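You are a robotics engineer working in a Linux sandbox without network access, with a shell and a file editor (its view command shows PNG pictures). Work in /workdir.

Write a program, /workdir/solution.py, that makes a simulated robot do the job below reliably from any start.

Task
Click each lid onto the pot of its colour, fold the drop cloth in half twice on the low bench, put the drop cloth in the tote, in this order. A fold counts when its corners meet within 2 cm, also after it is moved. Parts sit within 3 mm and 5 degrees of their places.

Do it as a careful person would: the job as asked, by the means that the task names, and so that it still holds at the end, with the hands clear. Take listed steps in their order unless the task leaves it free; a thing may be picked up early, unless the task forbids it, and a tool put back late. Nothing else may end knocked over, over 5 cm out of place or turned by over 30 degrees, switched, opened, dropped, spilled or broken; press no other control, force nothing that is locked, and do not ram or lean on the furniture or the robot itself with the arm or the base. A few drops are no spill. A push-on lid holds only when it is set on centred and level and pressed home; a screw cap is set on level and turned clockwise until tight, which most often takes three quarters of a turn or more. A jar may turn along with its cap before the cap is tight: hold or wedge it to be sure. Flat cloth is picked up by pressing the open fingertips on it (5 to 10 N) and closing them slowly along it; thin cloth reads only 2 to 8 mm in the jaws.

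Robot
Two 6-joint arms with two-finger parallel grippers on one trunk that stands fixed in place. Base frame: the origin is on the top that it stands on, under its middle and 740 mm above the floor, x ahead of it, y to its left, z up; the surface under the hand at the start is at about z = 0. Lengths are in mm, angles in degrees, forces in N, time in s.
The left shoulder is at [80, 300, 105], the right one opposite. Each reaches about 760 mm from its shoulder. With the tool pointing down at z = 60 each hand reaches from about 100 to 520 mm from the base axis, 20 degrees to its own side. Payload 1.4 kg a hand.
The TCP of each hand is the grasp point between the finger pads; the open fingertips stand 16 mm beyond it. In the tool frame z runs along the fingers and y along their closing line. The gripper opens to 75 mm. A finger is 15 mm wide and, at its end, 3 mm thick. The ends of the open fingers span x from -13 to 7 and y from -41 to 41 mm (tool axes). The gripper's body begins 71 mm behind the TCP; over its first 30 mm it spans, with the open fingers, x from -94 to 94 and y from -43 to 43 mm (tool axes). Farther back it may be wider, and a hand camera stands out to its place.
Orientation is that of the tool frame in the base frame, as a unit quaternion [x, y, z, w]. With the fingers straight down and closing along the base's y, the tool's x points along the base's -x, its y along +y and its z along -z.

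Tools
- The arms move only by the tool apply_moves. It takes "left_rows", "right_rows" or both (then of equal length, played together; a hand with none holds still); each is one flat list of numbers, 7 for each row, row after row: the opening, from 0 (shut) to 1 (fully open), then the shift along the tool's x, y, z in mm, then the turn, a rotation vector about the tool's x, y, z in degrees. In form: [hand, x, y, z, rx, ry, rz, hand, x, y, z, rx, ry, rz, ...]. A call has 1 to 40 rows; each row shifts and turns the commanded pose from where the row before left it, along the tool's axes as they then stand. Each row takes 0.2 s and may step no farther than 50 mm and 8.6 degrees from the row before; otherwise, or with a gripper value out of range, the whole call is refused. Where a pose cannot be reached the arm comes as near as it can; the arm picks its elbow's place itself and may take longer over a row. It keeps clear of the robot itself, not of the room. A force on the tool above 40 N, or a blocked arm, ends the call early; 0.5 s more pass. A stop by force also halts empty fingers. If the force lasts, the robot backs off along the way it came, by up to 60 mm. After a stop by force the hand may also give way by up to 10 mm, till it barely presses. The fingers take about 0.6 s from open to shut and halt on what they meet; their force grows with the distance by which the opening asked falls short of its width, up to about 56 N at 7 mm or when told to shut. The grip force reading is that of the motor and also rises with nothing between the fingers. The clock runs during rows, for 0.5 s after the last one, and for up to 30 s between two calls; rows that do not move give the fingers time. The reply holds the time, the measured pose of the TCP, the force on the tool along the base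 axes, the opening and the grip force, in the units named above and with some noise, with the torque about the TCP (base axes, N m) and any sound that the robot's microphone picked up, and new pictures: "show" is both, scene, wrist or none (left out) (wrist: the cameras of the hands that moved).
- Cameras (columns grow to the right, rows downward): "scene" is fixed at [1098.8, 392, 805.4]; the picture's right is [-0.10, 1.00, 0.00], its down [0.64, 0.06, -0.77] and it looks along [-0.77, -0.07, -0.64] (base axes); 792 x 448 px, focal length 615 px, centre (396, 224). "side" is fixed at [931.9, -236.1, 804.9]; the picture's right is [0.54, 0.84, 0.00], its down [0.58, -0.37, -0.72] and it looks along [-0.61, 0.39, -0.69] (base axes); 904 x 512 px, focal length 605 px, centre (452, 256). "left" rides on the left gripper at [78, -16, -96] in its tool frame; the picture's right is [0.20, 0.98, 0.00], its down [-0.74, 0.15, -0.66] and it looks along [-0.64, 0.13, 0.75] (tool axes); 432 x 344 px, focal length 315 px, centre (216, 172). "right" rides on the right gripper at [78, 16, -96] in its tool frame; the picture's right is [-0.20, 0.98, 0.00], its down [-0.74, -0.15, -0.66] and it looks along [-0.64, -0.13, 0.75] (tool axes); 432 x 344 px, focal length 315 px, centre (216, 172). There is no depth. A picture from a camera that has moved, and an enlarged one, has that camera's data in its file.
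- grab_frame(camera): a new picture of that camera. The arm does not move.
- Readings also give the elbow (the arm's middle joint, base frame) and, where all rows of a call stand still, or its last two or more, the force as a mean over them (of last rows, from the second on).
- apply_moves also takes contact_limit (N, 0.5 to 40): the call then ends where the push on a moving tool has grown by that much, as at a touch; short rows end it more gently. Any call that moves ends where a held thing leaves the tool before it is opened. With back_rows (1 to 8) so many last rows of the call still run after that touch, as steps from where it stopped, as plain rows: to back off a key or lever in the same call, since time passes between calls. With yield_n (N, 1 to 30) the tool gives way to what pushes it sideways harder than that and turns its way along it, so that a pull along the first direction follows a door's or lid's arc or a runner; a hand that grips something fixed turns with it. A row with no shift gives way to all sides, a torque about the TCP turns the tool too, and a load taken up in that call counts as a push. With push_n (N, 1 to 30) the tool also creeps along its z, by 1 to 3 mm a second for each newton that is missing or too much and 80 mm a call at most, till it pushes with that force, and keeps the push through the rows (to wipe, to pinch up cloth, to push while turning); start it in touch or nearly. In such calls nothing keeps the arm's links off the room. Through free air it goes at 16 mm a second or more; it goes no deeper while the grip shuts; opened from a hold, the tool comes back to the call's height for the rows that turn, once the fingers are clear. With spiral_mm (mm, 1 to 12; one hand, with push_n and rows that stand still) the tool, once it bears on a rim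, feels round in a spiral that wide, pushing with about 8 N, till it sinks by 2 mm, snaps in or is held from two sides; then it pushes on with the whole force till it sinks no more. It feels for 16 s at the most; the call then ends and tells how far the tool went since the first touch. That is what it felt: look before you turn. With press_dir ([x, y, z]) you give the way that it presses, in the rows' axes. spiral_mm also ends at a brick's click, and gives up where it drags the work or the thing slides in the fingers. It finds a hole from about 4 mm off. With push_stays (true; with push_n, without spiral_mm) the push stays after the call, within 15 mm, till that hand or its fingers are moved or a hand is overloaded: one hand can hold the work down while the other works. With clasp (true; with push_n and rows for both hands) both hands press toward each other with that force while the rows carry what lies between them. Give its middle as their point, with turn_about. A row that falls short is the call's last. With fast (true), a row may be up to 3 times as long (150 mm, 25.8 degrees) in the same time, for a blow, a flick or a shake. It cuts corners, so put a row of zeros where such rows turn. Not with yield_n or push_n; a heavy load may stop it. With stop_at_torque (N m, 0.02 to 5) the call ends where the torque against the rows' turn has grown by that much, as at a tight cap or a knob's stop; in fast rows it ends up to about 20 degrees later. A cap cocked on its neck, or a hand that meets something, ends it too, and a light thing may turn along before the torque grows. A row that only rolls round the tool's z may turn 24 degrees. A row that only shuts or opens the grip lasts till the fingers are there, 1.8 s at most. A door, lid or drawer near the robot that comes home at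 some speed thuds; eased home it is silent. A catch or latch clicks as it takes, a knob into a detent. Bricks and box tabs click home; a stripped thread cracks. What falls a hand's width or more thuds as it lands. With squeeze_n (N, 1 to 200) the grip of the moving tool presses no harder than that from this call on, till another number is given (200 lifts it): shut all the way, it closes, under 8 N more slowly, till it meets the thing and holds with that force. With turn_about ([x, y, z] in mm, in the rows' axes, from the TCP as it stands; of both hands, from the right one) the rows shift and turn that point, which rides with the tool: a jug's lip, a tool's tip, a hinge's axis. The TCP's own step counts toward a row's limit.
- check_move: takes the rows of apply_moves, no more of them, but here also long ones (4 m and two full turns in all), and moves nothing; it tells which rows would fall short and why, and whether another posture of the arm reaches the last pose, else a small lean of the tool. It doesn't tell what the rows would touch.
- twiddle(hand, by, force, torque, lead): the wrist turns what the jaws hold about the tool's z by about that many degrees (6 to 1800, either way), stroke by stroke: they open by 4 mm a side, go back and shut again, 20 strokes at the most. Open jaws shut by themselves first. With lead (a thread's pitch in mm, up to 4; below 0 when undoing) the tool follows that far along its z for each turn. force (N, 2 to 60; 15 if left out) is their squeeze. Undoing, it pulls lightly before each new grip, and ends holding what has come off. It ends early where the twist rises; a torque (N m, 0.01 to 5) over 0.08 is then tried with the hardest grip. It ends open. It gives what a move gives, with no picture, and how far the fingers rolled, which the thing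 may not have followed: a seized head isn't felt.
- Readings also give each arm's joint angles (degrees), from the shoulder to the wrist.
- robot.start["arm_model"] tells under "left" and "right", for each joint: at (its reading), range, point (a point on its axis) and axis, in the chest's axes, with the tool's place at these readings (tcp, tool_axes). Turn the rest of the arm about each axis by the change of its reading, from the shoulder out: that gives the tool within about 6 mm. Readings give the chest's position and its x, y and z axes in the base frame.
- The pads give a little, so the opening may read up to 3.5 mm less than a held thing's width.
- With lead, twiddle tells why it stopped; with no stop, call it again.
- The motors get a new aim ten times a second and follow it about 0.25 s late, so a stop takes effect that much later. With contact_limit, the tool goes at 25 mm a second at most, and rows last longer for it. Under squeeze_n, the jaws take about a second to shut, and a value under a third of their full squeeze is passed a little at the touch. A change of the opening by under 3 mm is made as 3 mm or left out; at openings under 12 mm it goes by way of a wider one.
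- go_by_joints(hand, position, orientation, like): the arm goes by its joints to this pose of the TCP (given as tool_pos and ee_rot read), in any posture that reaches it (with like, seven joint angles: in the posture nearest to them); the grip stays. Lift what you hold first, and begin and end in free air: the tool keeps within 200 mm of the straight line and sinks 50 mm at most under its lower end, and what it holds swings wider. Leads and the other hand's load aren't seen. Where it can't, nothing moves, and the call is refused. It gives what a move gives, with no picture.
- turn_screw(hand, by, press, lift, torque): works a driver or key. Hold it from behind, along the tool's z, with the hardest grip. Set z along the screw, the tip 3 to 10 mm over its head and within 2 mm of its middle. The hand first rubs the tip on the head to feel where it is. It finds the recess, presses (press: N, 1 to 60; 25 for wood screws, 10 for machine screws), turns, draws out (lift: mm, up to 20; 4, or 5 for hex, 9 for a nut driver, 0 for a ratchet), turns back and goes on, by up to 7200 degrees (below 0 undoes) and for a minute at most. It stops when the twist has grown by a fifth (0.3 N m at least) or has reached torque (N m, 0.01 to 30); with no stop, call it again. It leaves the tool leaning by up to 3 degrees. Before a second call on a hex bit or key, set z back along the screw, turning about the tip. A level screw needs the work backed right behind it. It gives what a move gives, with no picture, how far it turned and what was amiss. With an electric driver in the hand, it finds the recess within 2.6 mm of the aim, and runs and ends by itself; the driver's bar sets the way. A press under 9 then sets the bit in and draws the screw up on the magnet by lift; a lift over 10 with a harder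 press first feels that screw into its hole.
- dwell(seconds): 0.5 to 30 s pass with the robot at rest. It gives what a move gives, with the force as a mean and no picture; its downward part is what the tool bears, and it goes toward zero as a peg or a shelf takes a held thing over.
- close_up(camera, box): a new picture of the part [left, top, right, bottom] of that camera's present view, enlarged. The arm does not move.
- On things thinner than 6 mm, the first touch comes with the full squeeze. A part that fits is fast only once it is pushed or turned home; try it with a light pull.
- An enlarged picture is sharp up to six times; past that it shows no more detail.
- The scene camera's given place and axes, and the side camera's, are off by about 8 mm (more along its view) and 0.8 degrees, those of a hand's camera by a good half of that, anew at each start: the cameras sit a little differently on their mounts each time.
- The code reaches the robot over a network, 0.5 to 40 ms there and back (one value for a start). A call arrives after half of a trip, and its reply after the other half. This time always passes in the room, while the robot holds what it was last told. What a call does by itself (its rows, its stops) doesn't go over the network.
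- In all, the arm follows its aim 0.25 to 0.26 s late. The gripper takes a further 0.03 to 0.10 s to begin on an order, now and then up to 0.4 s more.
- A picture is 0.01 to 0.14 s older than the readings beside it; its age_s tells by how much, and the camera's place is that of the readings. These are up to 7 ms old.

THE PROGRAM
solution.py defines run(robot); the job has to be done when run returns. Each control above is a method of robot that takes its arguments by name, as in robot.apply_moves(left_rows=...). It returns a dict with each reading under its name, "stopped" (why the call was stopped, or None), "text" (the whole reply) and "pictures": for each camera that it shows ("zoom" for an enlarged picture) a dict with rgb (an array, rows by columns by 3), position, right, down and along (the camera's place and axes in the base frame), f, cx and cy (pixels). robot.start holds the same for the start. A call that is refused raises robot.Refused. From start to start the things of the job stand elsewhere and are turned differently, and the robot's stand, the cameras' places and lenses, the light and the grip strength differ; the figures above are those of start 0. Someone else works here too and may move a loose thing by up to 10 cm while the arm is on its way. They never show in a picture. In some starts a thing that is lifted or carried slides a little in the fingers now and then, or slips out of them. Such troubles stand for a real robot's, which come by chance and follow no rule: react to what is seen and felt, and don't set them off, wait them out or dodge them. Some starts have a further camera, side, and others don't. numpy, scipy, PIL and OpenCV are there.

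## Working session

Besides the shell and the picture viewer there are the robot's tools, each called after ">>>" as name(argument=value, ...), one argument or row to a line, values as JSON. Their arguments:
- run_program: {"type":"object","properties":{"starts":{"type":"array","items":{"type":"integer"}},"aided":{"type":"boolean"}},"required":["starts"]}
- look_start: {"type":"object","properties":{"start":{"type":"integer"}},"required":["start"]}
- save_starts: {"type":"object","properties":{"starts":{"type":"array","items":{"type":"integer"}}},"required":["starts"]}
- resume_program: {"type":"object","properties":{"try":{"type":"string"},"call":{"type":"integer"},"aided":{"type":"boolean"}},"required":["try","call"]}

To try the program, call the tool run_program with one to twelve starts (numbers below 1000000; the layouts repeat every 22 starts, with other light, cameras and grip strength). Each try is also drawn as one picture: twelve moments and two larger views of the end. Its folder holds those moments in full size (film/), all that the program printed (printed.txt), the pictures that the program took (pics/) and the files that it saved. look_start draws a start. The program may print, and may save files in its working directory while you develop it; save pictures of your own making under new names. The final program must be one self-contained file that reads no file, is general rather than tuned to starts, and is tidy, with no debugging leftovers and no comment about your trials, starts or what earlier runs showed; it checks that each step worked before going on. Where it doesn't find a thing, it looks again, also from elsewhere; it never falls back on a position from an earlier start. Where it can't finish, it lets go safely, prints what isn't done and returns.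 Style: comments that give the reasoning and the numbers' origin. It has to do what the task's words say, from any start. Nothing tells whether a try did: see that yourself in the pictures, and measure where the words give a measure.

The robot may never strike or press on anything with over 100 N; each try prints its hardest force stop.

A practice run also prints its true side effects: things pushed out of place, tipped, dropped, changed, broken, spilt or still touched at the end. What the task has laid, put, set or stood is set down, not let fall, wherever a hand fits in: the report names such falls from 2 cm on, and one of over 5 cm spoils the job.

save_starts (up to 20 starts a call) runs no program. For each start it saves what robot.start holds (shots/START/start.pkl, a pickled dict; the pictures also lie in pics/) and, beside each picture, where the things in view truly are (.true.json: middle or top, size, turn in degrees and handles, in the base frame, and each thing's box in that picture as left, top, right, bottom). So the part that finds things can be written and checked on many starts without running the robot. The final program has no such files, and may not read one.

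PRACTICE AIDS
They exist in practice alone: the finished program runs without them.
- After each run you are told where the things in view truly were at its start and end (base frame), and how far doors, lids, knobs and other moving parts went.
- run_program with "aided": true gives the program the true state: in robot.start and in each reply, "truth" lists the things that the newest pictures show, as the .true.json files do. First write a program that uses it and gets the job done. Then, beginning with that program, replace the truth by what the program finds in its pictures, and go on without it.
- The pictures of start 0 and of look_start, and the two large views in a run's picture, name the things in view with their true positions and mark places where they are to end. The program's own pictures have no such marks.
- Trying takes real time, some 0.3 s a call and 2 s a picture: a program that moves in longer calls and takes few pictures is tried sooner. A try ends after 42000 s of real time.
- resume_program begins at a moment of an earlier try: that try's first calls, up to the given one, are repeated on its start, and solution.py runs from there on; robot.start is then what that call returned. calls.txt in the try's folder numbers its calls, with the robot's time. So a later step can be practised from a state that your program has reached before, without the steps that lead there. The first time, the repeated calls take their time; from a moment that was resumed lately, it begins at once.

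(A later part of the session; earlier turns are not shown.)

```bash
cd /workdir; cat > dev/nt.sh <<'EOF'
# nt.sh RUN regex
for d in /workdir/runs/$1*; do echo "== ${d##*/}"; grep -E "$2" $d/notes.txt | cut -c1-${3:-230}; done
EOF
sh dev/nt.sh 036 '##|TROUBLE|pinch|tail|shut|span|!'
```

```text
== 036_start0
53: pinch left Corner([319.3 380.8] in -78 angle 90 straight 0.00 hems [0. 0.]) -> [Corner([304.8 410.4] in -66 angle 63 straight 0.60 hems [10.5 -2.7])] yaw -78.13 lean 10.00
58: shut [ 1.5  1.6 -1.4] 9.00 46.30
60: ## heap t=98 [[290, 394, 3], [348, 287, 1], [316, 184, 10], [513, 248, 1]] sides [121.7 108.2 207.3 266.6] open 0.17 [('left', 0, 46, 9.0, 46.3)]
65: tail [230.  146.8   0. ] None
67: tail [293.6 210.4   0. ] None
69: tail [357.3 274.1   0. ] None
75: tail [230.  146.8   0. ] Corner([211.2  66.8] in 54 angle 90 straight 0.00 hems [0. 0.])
77: tail [211.2  66.8   1. ] Corner([201.6  66.4] in 46 angle 77 straight 0.86 hems [4.8 6.1])
80: pinch right Corner([201.6  66.4] in 46 angle 77 straight 0.86 hems [4.8 6.1]) -> [Corner([202.2  66.8] in 45 angle 78 straight 1.00 hems [ 9.2 10.5])] yaw 45.99 lean 10.00
86: shut [ 1.9 -0.4 -1. ] 2.10 49.00
88: ## tail 383 t=146 [[299, 354, 152], [339, 315, 78], [201, 58, 1], [275, 261, 20]] sides [ 92.7 301.7 216.9 163.2] open 0.16 [('left', 0, 54, 8.4, 44.0), ('right', 2, 23, 2.1, 49.0)]
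90:    ! 150.60 None ['left hand out of reach, approached as far as the arm can: row 1 (row 1: joint 4 at its end (1 is at the shoulder); short by 8.0 mm and 3.0 degrees)']
91: TROUBLE the cloth was not carried through: None
93: ## end t=151 [[118, 272, 289], [146, 259, 254], [150, -20, 341], [133, 170, 155]] sides [ 46.7 292.3 266.4 169.1] open 0.16 [('left', 0, 57, 8.4, 43.8), ('right', 2, 14, 2.1, 48.7)]
== 036_start1
62: pinch right Corner([ 361.4 -116.6] in -38 angle 90 straight 0.00 hems [0. 0.]) -> [Corner([ 375.8 -111.4] in -47 angle 75 straight 0.57 hems [ 9.7 -1.3])] yaw -38.10 lean 10.00
67: shut [ 0.6  1.2 -1.2] 10.80 49.00
69: ## heap t=122 [[376, -129, 14], [416, -223, 1], [366, -320, 6], [523, -224, 1]] sides [103.  109.2 184.1 175.5] open 0.14 [('right', 0, 14, 10.8, 49.0)]
74: tail [230.  -14.6   0. ] None
76: tail [275.  -92.5   0. ] Corner([ 257.5 -173.8] in -38 angle 90 straight 0.00 hems [0. 0.])
78: tail [ 257.5 -173.8    1. ] None
84: tail [230.  -14.6   0. ] Corner([242.5 -77.1] in -68 angle 90 straight 0.00 hems [0. 0.])
86: tail [242.5 -77.1   1. ] Corner([240.  -70.8] in -67 angle 90 straight 0.00 hems [0. 0.])
87: TROUBLE no clear way for the left arm
89: ## end t=160 [[317, -174, 175], [338, -167, 33], [206, -75, 41], [375, -116, 24]] sides [143.7 161.1 174.7 171.8] open 0.15 [('right', 0, 9, 3.9, 12.9)]
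== 036_start15
57: TROUBLE the cloth is not in sight
59: ## end t=100 [[326, 339, 1], [392, 256, 1], [340, 167, 1], [493, 242, 14]] sides [106.  103.1 170.9 193.6] open 0.15 []
== 036_start17
65: pinch left Corner([393.7 320.9] in -82 angle 90 straight 0.00 hems [0. 0.]) -> [] yaw -82.32 lean 10.00
70: shut [-8.5  0.6 -3.8] 8.90 18.30
72: ## heap t=141 [[301, 409, 1], [342, 279, 1], [295, 160, 2], [446, 308, 4]] sides [136.3 127.9 211.4 176.7] open 0.16 [('left', 1, 51, 8.9, 18.3)]
77: tail [290.  134.9   0. ] None
79: tail [335.  212.8   0. ] None
81: tail [380.  290.8   0. ] None
87: tail [290.  134.9   0. ] Corner([282.5 171.1] in 67 angle 90 straight 0.00 hems [0. 0.])
90: pinch right Corner([282.5 171.1] in 67 angle 90 straight 0.00 hems [0. 0.]) -> [Corner([277.5 174.1] in 70 angle 94 straight 0.46 hems [2.4 8.1])] yaw 67.20 lean 30.00
95: shut [1.3 3.8 5. ] 2.60 13.20
97: ## tail 300 t=190 [[348, 276, 35], [294, 160, 3], [359, 216, 60], [432, 281, 126]] sides [131.9 103.  117.9 123.9] open 0.15 [('left', 3, 64, 7.0, 7.5), ('right', 1, 31, 2.6, 13.2)]
99:    ! 194.60 None ['left hand out of reach, approached as far as the arm can: row 1 (row 1: joint 4 at its end (1 is at the shoulder); short by 11.0 mm and 3.0 degrees)']
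100: TROUBLE the cloth was not carried through: None
102: ## end t=195 [[16, 217, 199], [170, -19, 326], [162, 98, 308], [190, 214, 334]] sides [309.1 118.6 122.1 220.2] open 0.16 [('left', 3, 63, 7.0, 7.6), ('right', 1, 24, 2.6, 12.5)]
== 036_start19
63: pinch left Corner([293.5 279.9] in -25 angle 90 straight 0.00 hems [0. 0.]) -> [Corner([289.6 279.8] in 1 angle 66 straight 0.71 hems [8.8 1.1])] yaw -24.95 lean 10.00
68: shut [-3.   1.2 -4. ] 4.10 58.80
70: ## heap t=126 [[294, 278, 15], [335, 174, 1], [292, 75, 1], [395, 117, 51]] sides [112.7 107.9 122.  193.4] open 0.13 [('left', 0, 23, 4.1, 58.8)]
75: tail [270.   57.9   0. ] None
77: tail [315.  135.9   0. ] None
79: tail [360.  213.8   0. ] Corner([440.  185.1] in 63 angle 90 straight 0.00 hems [0. 0.])
85: tail [270.   57.9   0. ] Corner([267.5 -42.1] in 53 angle 90 straight 0.00 hems [0. 0.])
87: tail [267.5 -42.1   1. ] Corner([265.  -39.6] in 54 angle 90 straight 0.00 hems [0. 0.])
90: pinch right Corner([265.  -39.6] in 54 angle 90 straight 0.00 hems [0. 0.]) -> [Corner([261.1  -6.1] in 15 angle 111 straight 0.28 hems [ 7.5 -0.1])] yaw 53.98 lean 10.00
97: shut [ 3.3 -5.5  1.4] 2.20 13.50
99: ## tail 421 t=174 [[348, 227, 217], [387, 229, 49], [286, -23, 1], [360, 162, 1]] sides [172.5 275.7 199.3 225.9] open 0.19 [('left', 0, 22, 3.7, 59.5), ('right', 2, 10, 2.2, 13.5)]
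100:    ! 177.90 None ["left hand out of reach, approached as far as the arm can: row 10 (row 10: the arm can't take that pose from this posture; short by 9.0 mm and 2.0 degr"]
102: TROUBLE the cloth was not carried through: None
104: ## end t=180 [[169, 291, 338], [211, 297, 201], [177, -20, 296], [216, 154, 134]] sides [143.4 332.7 240.9 250.2] open 0.18 [('left', 0, 23, 3.7, 59.0), ('right', 2, 40, 2.2, 13.1)]
== 036_start26
63: pinch left Corner([378.1 236.6] in -32 angle 90 straight 0.00 hems [0. 0.]) -> [Corner([375.6 242.7] in -14 angle 94 straight 0.57 hems [-8.2 -2.4])] yaw -32.08 lean 10.00
68: shut [ 1.1  2.3 -0.3] 2.70 58.80
70: ## heap t=129 [[365, 234, 1], [443, 173, 1], [391, 42, 1], [525, 179, 1]] sides [ 99.  140.9 191.6 169.2] open 0.15 [('left', 0, 31, 2.7, 58.8)]
75: tail [230.   65.6   0. ] None
77: tail [275.  143.6   0. ] Corner([353.8 239.8] in 92 angle 90 straight 0.00 hems [0. 0.])
79: tail [353.8 239.8   1. ] Corner([401.2 254.8] in 48 angle 90 straight 0.00 hems [0. 0.])
85: tail [230.   65.6   0. ] Corner([251.2 -41.9] in 68 angle 90 straight 0.00 hems [0. 0.])
87: tail [251.2 -41.9   1. ] Corner([249.  -40.1] in 80 angle 97 straight 0.88 hems [2.8 4.4])
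90: pinch right Corner([249.  -40.1] in 80 angle 97 straight 0.88 hems [2.8 4.4]) -> [Corner([249.8 -41.7] in 86 angle 85 straight 0.50 hems [6.2 8.4])] yaw 79.70 lean 10.00
95: shut [-1.9 -3.   1. ] 2.70 26.60
97: ## tail 382 t=179 [[305, 253, 59], [316, 253, 66], [218, -19, 3], [317, 178, 1]] sides [ 13.  295.9 220.5  95.6] open 0.17 [('left', 1, 104, 2.7, 58.5), ('right', 2, 33, 2.7, 26.6)]
99: span 283.66 23.65 [-0.9, 0.7, 1.1] [1.4, 0.3, 0.0]
100: span 304.54 20.88 [0.4, -0.2, 2.0] [1.5, 1.1, 0.3]
101: span 336.32 31.79 [-0.5, 0.4, 1.6] [1.2, 0.6, 0.5]
102:    ! 188.90 None ['left hand out of reach, approached as far as the arm can: row 1 (row 1: joint 4 at its end (1 is at the shoulder); short by 7.0 mm and 1.0 degrees)']
103: TROUBLE the cloth was not carried through: None
105: ## end t=190 [[194, 301, 238], [185, 285, 238], [179, -49, 336], [201, 131, 200]] sides [ 18.4 348.1 226.7 174.3] open 0.15 [('left', 0, 125, 2.7, 58.9), ('right', 2, 27, 2.7, 25.6)]
== 036_start33
59: TROUBLE the cloth is not in sight
61: ## end t=104 [[333, 333, 1], [369, 225, 1], [303, 134, 1], [454, 202, 34]] sides [113.8 112.4 168.9 181.4] open 0.14 []
== 036_start5
65: pinch right Corner([ 391.8 -357.9] in 49 angle 90 straight 0.00 hems [0. 0.]) -> [Corner([ 385.4 -363. ] in 53 angle 93 straight 0.50 hems [-0.5 -0.7])] yaw 48.79 lean 10.00
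70: shut [ 1.2 -1.  -3.7] 3.30 52.50
72: ## heap t=135 [[352, -122, 1], [426, -219, 1], [413, -334, 29], [509, -226, 24]] sides [122.  119.1 144.6 189.7] open 0.13 [('right', 2, 33, 3.3, 52.5)]
77: tail [210.   58.1   0. ] Corner([287.5  26.9] in -64 angle 90 straight 0.00 hems [0. 0.])
79: tail [287.5  26.9   1. ] Corner([285.   29.4] in -64 angle 90 straight 0.00 hems [0. 0.])
82: pinch left Corner([285.   29.4] in -64 angle 90 straight 0.00 hems [0. 0.]) -> [Corner([277.4  17.2] in -54 angle 88 straight 0.75 hems [-2.5 -2.9])] yaw -63.96 lean 10.00
87: shut [-5.8  3.8 -4.3] 0.00 40.90
89: ## tail 467 t=164 [[279, -28, 1], [277, -137, 12], [294, -112, 426], [346, -98, 224]] sides [109.6 415.1 209.1 243.1] open 0.09 [('left', 0, 34, 0.0, 40.9), ('right', 2, 32, 3.0, 53.2)]
90:    ! 166.50 stopped in row 4 (left hand): the held thing left the tool; the commanded pose is now the measured one ['stopped in row 4 (left hand): the held thing left the tool; the commanded pose is now the measured one']
92: TROUBLE the cloth was not carried through: None
94: ## end t=168 [[285, -91, 1], [256, -144, 46], [278, -144, 459], [326, -116, 259]] sides [ 75.3 413.6 207.6 262.4] open 0.09 [('left', 0, 133, 0.0, 40.4), ('right', 2, 32, 3.0, 53.0)]
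```

```bash
cd /workdir/dev && cat > ks.py <<'EOF'
"""ks.py RUN regex cols [width]: kept shots whose 'name tag H|F' matches; fixed ones cropped round the cloth"""
from kept import *
import re
cols=int(sys.argv[3]);W=int(sys.argv[4]) if len(sys.argv)>4 else 1700//cols
ims=[]
for s in shots(sys.argv[1]):
    t='%s %s %s'%(s.name,s.tag,'H' if s.hand else 'F')
    if not re.search(sys.argv[2],t): continue
    im=s.rgb
    if not s.hand and s.corners is not None:
        P=np.vstack([s.corners,[s.middle]]);u=s.pixel(P);c=(u.min(0)+u.max(0))/2;h=max(np.ptp(u[:,0])/2,np.ptp(u[:,1])/2/.8)+90/s.mm_per_pixel(P.mean(0));k=W/2/h
        im=cv2.warpAffine(im,np.array([[k,0,W/2-k*c[0]],[0,k,W*.4-k*c[1]]]),(W,int(W*.8)),flags=cv2.INTER_CUBIC)
    else: im=cv2.resize(im,(W,int(W*im.shape[0]/im.shape[1])),interpolation=cv2.INTER_AREA)[:int(W*.8)].copy()
    ims.append(label(im,t[4:-2]))
print(len(ims));sheet(ims,cols,'/workdir/view/a.png')
EOF
python3 ks.py 036 '/(0|17|19|26):.*( H|tail|end)' 8 240
```

```text
47
```

View /workdir/view/a.png

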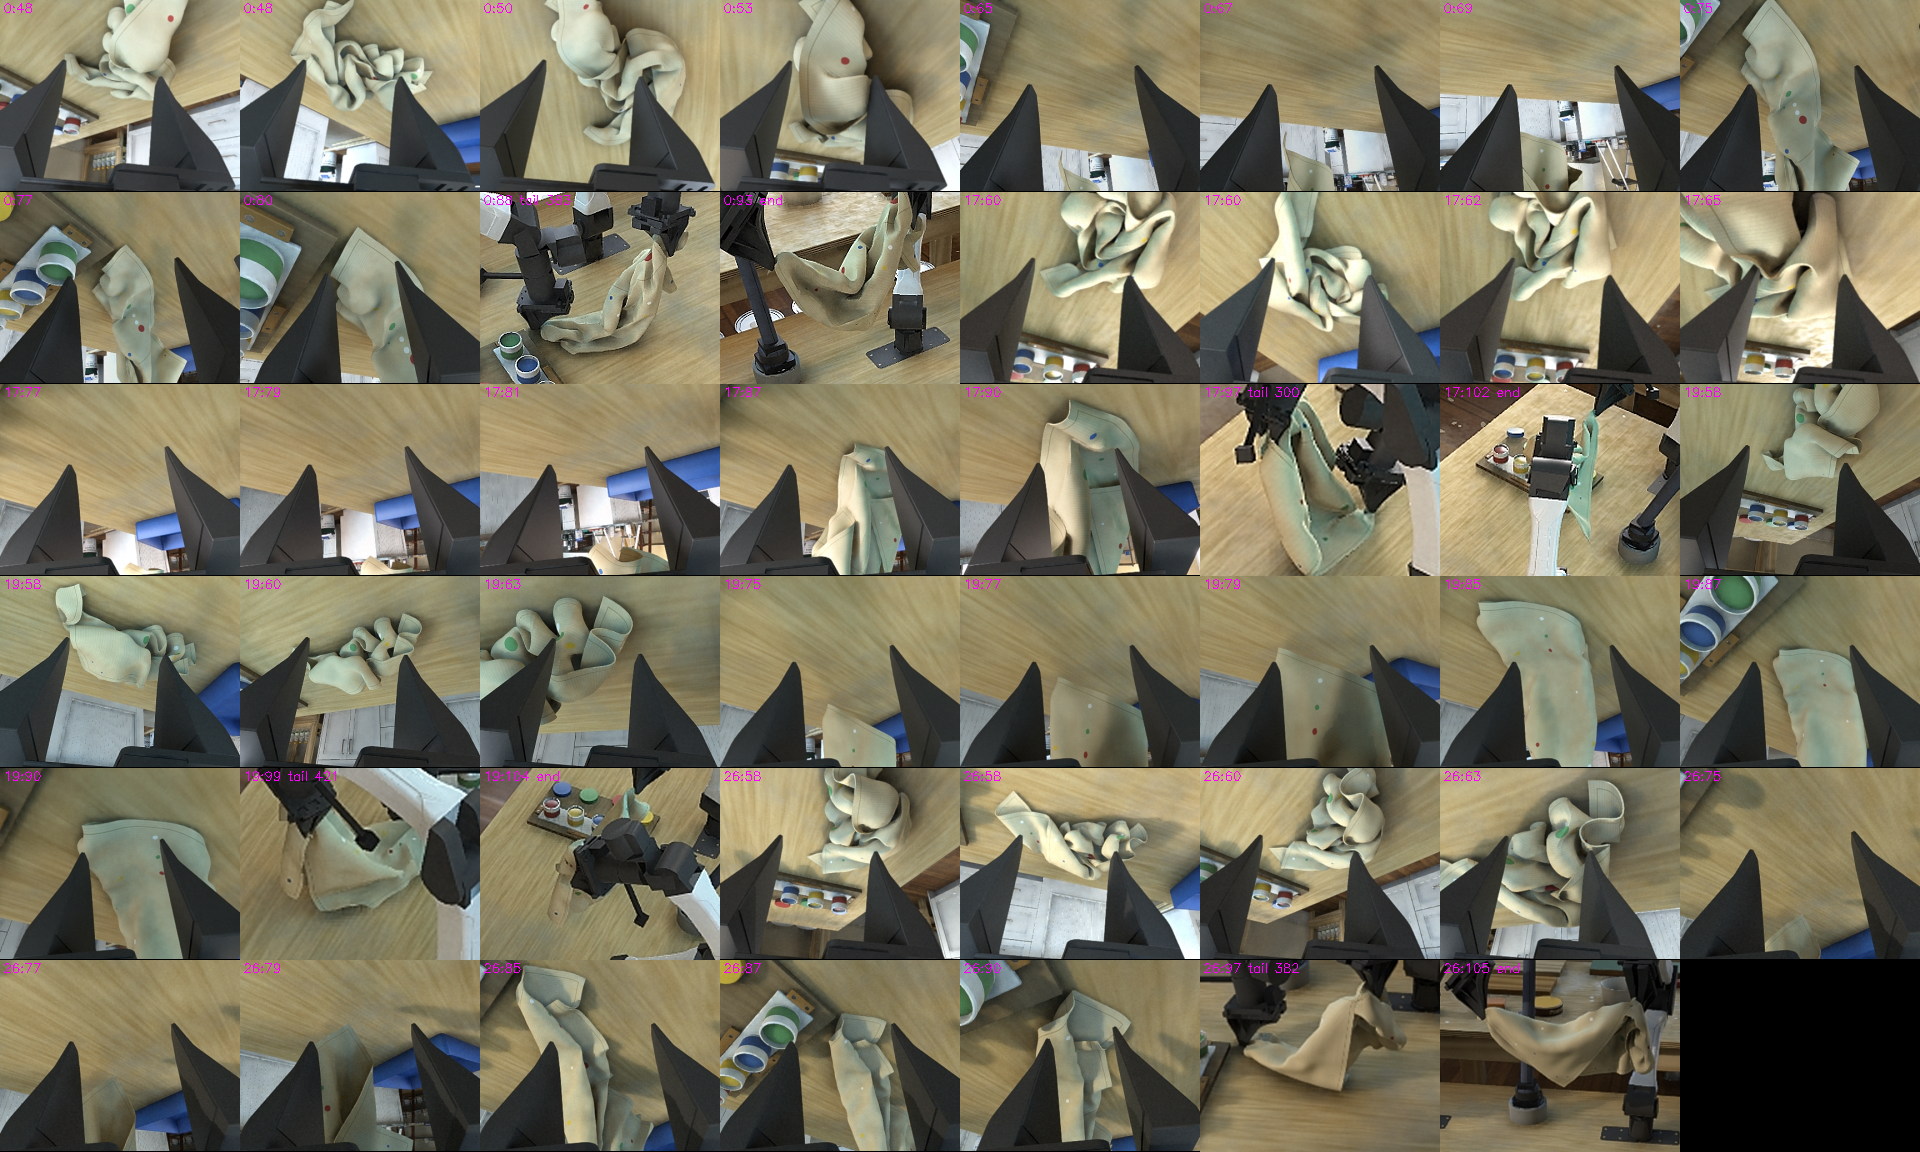

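```bash
cd /workdir/dev && cat gr.py; python3 gr.py 036_start19 93 101 right | cut -c1-200; python3 gr.py 036_start17 67 76 left | cut -c1-200;  python3 gr.py 036_start1/ 64 84 right | cut -c1-200
```

```text
import sys,glob,pickle,numpy as np
np.set_printoptions(precision=1,suppress=True,linewidth=200)
f=open(glob.glob('/workdir/runs/'+sys.argv[1]+'*')[0]+'/replies.pkl','rb');a,z,h=int(sys.argv[2]),int(sys.argv[3]),sys.argv[4]
n=0
while True:
    try: name,k,r=pickle.load(f)
    except EOFError: break
    if a<=n<=z and h+'_opening' in r:
        rows=np.array(k.get(h+'_rows',[])).reshape(-1,7)
        g=rows[:,0]*75
        print(n,name,'t',r['clock'],'asked',g if len(g)<14 and len(set(g))>1 else g[-1:] ,len(g),'open',r[h+'_opening'],'F',r[h+'_gripper_force'],'z',r[h+'_tool_pos'][2],r[h+'_force'],r['stopped'])
    n+=1
93 apply_moves t 168.3 asked [60.] 4 open 59.9 F 0.1 z 25.6 [-0.3, 0.4, 1.4] None
94 apply_moves t 169.8 asked [60.] 5 open 59.9 F 0.0 z 22.5 [-0.3, -0.9, 3.2] None
95 apply_moves t 170.9 asked [60.] 3 open 59.9 F 0.1 z 21.4 [-0.5, -0.3, 10.2] None
96 apply_moves t 173.5 asked [52. 44. 36. 28. 20. 12.  0.  0.  0.] 9 open 2.6 F 14.7 z 20.7 [-0.8, -2.2, 11.3] None
97 apply_moves t 174.4 asked [0.] 2 open 2.2 F 13.5 z 21.6 [-1.0, -1.6, 5.8] None
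100 apply_moves t 177.9 asked [0.] 12 open 2.2 F 13.3 z 358.0 [0.7, -0.1, -0.9] None
101 go_by_joints t 178.6 asked [] 0 open 2.2 F 12.5 z 357.2 [-0.1, 0.3, 0.4] None
67 apply_moves t 136.7 asked [66.] 5 open 65.9 F 0.0 z 29.7 [-0.1, -0.4, 1.3] None
68 apply_moves t 137.8 asked [66.] 3 open 65.9 F 0.1 z 25.0 [0.4, 0.2, 7.2] None
69 apply_moves t 140.3 asked [58. 50. 42. 34. 26. 18.  0.  0.  0.] 9 open 8.9 F 18.6 z 22.9 [0.5, 0.3, 7.3] None
70 apply_moves t 141.3 asked [0.] 2 open 8.9 F 18.3 z 24.1 [-0.9, 0.0, 5.3] None
73 apply_moves t 147.6 asked [0.] 23 open 7.4 F 10.3 z 585.5 [1.1, 0.7, 2.5] None
74 apply_moves t 150.8 asked [0.] 13 open 7.4 F 8.8 z 431.0 [0.1, -0.5, -0.6] None
75 apply_moves t 151.5 asked [] 0 open 7.4 F 8.9 z 431.1 [0.7, -0.2, -0.5] None
76 apply_moves t 155.5 asked [] 0 open 7.4 F 8.4 z 430.8 [0.4, -0.6, -0.2] NoneTraceback (most recent call last):
  File "/workdir/dev/gr.py", line 3, in <module>
    f=open(glob.glob('/workdir/runs/'+sys.argv[1]+'*')[0]+'/replies.pkl','rb');a,z,h=int(sys.argv[2]),int(sys.argv[3]),sys.argv[4]
NotADirectoryError: [Errno 20] Not a directory: '/workdir/runs/036_start1/state.pkl/replies.pkl'
```

```bash
cd /workdir && grep -n "" runs/036_start19/calls.txt | sed -n '95,100p' | cut -c1-160; sh mk.sh <<'EOF'
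def main(robot):
    def go(text,g,n=2,stir=0,**k):
        rows=[]
        for i,w in enumerate([g]*n if np.isscalar(g) else g): rows+=[w/75,0,0,0,0,0,stir*(-1)**i]
        r=robot.apply_moves(right_rows=rows,**k);print(text,r['clock'],r['right_opening'],r['right_gripper_force'],r['stopped'],r['text'].split('\n')[-1][:80])
    go('plain',0)
    go('sq50',0,squeeze_n=50)
    go('again',0)
    go('sq200',0,squeeze_n=200)
    go('1 then 0',[1,0,0])
    go('4 then 0',[4,0,0])
    go('sq30',0,squeeze_n=30)
    go('sq54',0,squeeze_n=54)
    go('open',44,3)
    go('sq54 close',0,6,squeeze_n=54)
    go('open',44,3)
    go('sq54 close stir',0,8,.3,squeeze_n=54)
    go('again',0)
EOF
```

```text
95:95 170.9 s apply_moves
96:96 173.5 s apply_moves
97:97 174.4 s apply_moves
98:98 174.4 s grab_frame
99:99 174.5 s grab_frame
100:100 177.9 s apply_moves
```

>>> resume_program(
  try="036_start19",
  call=97,
  aided=true,
)

```text
start 19: the program ran to its end; ended at 196 s after 13 calls; force stops 0; side effects: drop cloth is still touched; picture: runs/037_start19/film.png
truly, at the start (base frame, mm): pot lid middle [409.0, -248.0, 19.0], turned 120.0 degrees; pot lid middle [485.0, -239.0, 19.0], turned 90.0 degrees; pot lid middle [245.0, -239.0, 19.0], turned 90.0 degrees; pot lid middle [320.0, -264.0, 19.0], turned -15.0 degrees; drop cloth middle [352.0, 167.0, 27.0], its own corners [[292.0, 277.0, 1.0], [335.0, 172.0, 1.0], [292.0, 75.0, 1.0], [402.0, 119.0, 53.0]], 15% lying open; low bench top [200.0, 180.0, 0.0], turned 90.0 degrees; tote top [400.0, 551.0, 4.0], turned 109.0 degrees; paint pot board middle [365.0, -185.0, 9.0], turned 90.0 degrees; paint pot strip middle [365.0, -149.0, 33.0], turned 90.0 degrees; tote middle [400.0, 551.0, 30.0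], turned 109.0 degrees
truly, at the end (base frame, mm): pot lid middle [409.0, -248.0, 19.0], turned 120.0 degrees; pot lid middle [485.0, -239.0, 19.0], turned 90.0 degrees; pot lid middle [245.0, -239.0, 19.0], turned 90.0 degrees; pot lid middle [320.0, -264.0, 19.0], turned -15.0 degrees; drop cloth middle [366.0, 144.0, 108.0], its own corners [[349.0, 228.0, 216.0], [387.0, 228.0, 47.0], [287.0, -21.0, 1.0], [359.0, 162.0, 1.0]], 19% lying open; low bench top [200.0, 180.0, 0.0], turned 90.0 degrees; tote top [400.0, 551.0, 4.0], turned 109.0 degrees; paint pot strip middle [365.0, -149.0, 33.0], turned 90.0 degrees; paint pot board middle [365.0, -185.0, 9.0], turned 90.0 degrees; tote middle [400.0, 551.0, 30.0], turned 109.0 degrees
plain 175.3 2.2 13.7 None chest axes: [[1.0, 0.0, 0.0], [0.0, 1.0, 0.0], [0.0, 0.0, 1.0]]
sq50 176.3 1.9 59.1 None chest axes: [[1.0, 0.0, 0.0], [0.0, 1.0, 0.0], [0.0, 0.0, 1.0]]
again 177.2 1.9 59.6 None chest axes: [[1.0, 0.0, 0.0], [0.0, 1.0, 0.0], [0.0, 0.0, 1.0]]
sq200 178.2 1.9 59.0 None chest axes: [[1.0, 0.0, 0.0], [0.0, 1.0, 0.0], [0.0, 0.0, 1.0]]
1 then 0 179.3 1.9 58.8 None chest axes: [[1.0, 0.0, 0.0], [0.0, 1.0, 0.0], [0.0, 0.0, 1.0]]
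4 then 0 185.7 2.2 14.5 None chest axes: [[1.0, 0.0, 0.0], [0.0, 1.0, 0.0], [0.0, 0.0, 1.0]]
sq30 187.1 1.9 30.4 None chest axes: [[1.0, 0.0, 0.0], [0.0, 1.0, 0.0], [0.0, 0.0, 1.0]]
sq54 188.0 1.9 59.4 None chest axes: [[1.0, 0.0, 0.0], [0.0, 1.0, 0.0], [0.0, 0.0, 1.0]]
open 189.4 44.4 0.0 None chest axes: [[1.0, 0.0, 0.0], [0.0, 1.0, 0.0], [0.0, 0.0, 1.0]]
sq54 close 191.3 1.5 59.5 None chest axes: [[1.0, 0.0, 0.0], [0.0, 1.0, 0.0], [0.0, 0.0, 1.0]]
open 192.8 44.4 0.1 None chest axes: [[1.0, 0.0, 0.0], [0.0, 1.0, 0.0], [0.0, 0.0, 1.0]]
sq54 close stir 195.0 1.5 58.7 None chest axes: [[1.0, 0.0, 0.0], [0.0, 1.0, 0.0], [0.0, 0.0, 1.0]]
again 195.9 1.5 59.2 None chest axes: [[1.0, 0.0, 0.0], [0.0, 1.0, 0.0], [0.0, 0.0, 1.0]]
```

```bash
cd /workdir/dev && cat > v5.py <<'EOF'
from kept import *
from pl import state
from v4 import draw
import collections
S=shots(sys.argv[1]);ims=[]
for st in sys.argv[2:]:
    h=[s for s in S if s.name.split(':')[0].endswith('/'+st)]
    m=state(sys.argv[1]+'_start'+st,lib.Spreader)
    call=[s.call for s in h if s.hand][0];g=[s for s in h if s.call==call]
    ch=[lib.Chart(s,lib.at_height(s.middle,0),200,m.room,1.5) for s in g]
    ims+=[draw(c,[]) for c in ch]
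    w=sum(c.seen*1. for c in ch);f=sum(c.cloth for c in ch)/np.maximum(w,1)
    ims.append(np.dstack([(f[::-1,::-1]*255).astype(np.uint8)]*3))
sheet(ims,5,'/workdir/view/a.png')
EOF
python3 v5.py 036 0 15 17 33 1
```

```text
(no output)
```

View /workdir/view/a.png

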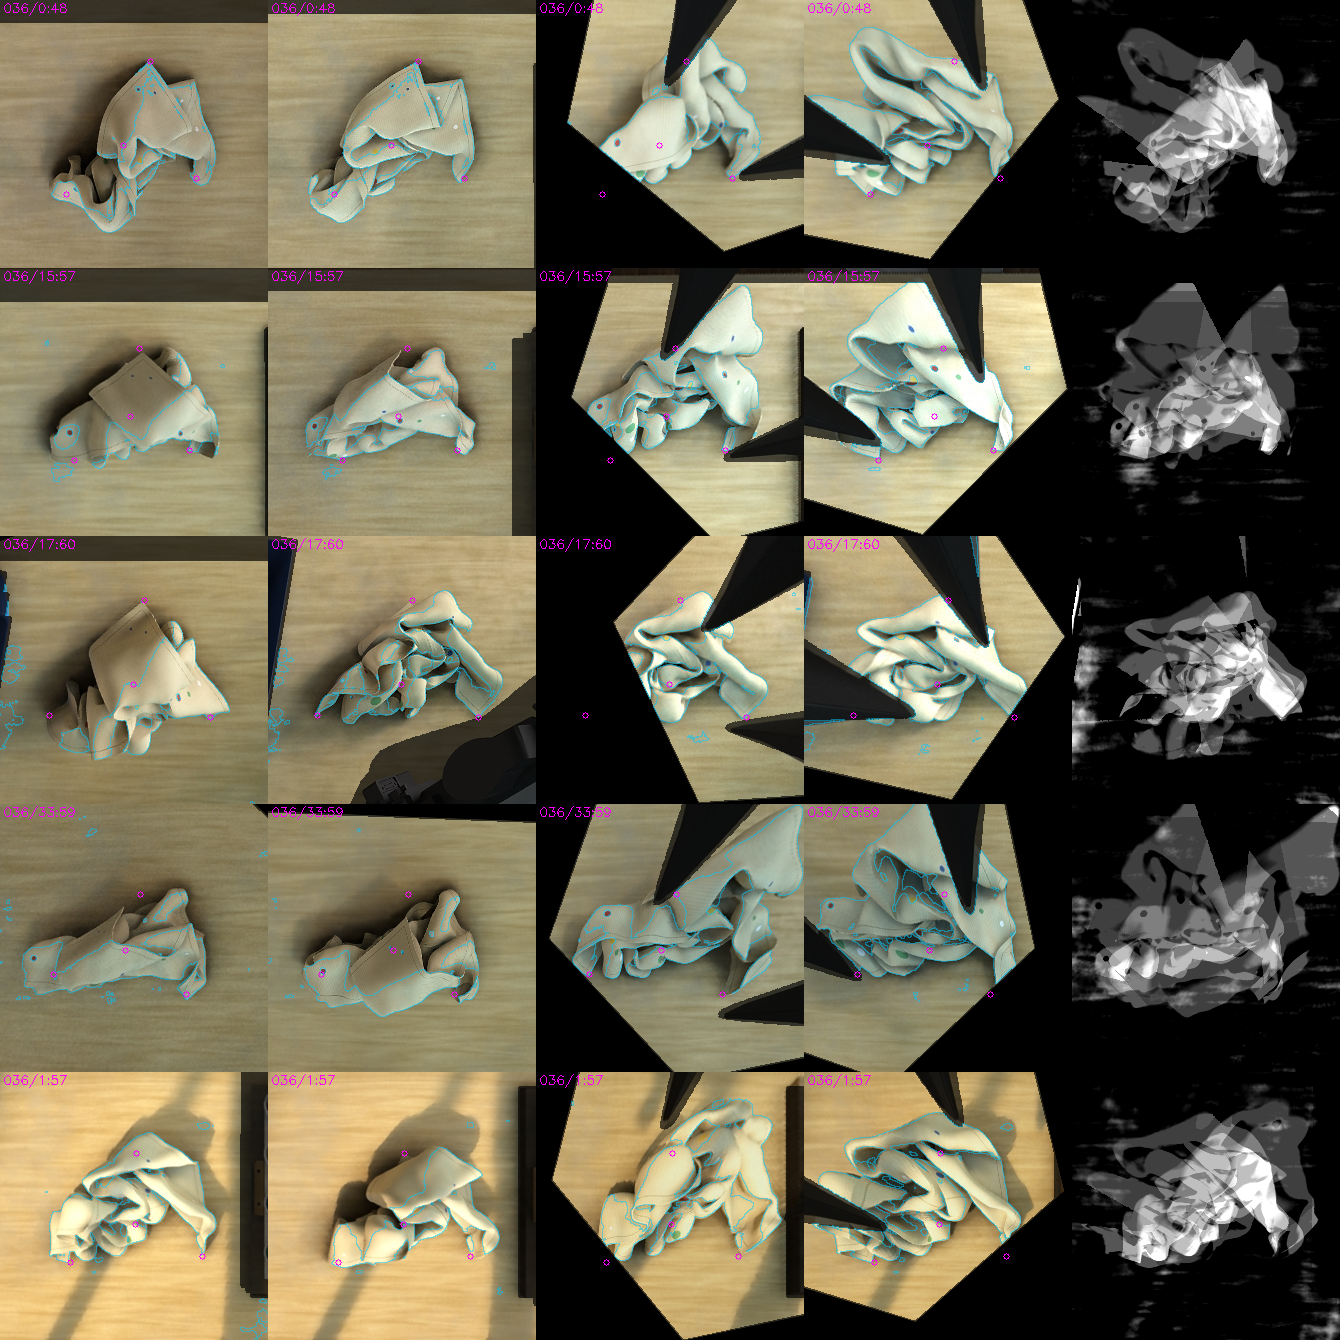

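```bash
cd /workdir/dev && cat > v6.py <<'EOF'
from kept import *
from pl import state
from v4 import draw
from scipy.ndimage import binary_fill_holes
def sil(ch):
    s=ch.step
    sm=cv2.GaussianBlur(ch.pale,(0,0),1.5/s)
    gx,gy=np.gradient(sm,s)
    g=np.hypot(.5*gx,gy)
    ok=cv2.erode(ch.seen.astype(np.uint8),np.ones((5,5),np.uint8))>0
    m=((g>max(.012,5*np.median(g[ok])))|(sm>.13))&ok
    disc=lambda r:cv2.getStructuringElement(cv2.MORPH_ELLIPSE,(2*round(r/s)+1,)*2)
    m=cv2.morphologyEx(m.astype(np.uint8),cv2.MORPH_CLOSE,disc(6))
    m=binary_fill_holes(m).astype(np.uint8)
    return cv2.morphologyEx(cv2.erode(m,disc(2)),cv2.MORPH_OPEN,disc(4))
S=shots(sys.argv[1]);ims=[]
for st in sys.argv[2:]:
    h=[s for s in S if s.name.split(':')[0].endswith('/'+st)]
    m=state(sys.argv[1]+'_start'+st,lib.Spreader)
    call=[s.call for s in h if s.hand][0];g=[s for s in h if s.call==call]
    ch=[lib.Chart(s,lib.at_height(s.middle,0),200,m.room,2) for s in g]
    for c in ch: c.cloth=sil(c)*1.
    ims+=[draw(c,[]) for c in ch]
    f=np.min([np.where(c.seen,c.cloth,.99) for c in ch],0)*np.max([c.cloth for c in ch],0)
    im=np.dstack([(f*255).astype(np.uint8)]*3)
    for c in g[0].corners: cv2.circle(im,tuple(int(v) for v in ((c-ch[0].places[0,0])/2)[[1,0]]),2,(255,0,255),-1)
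    ims.append(im[::-1,::-1])
sheet(ims,10,'/workdir/view/a.png',1900)
EOF
python3 v6.py 036 0 15 17 33 1 5 19 26
```

```text
(no output)
```

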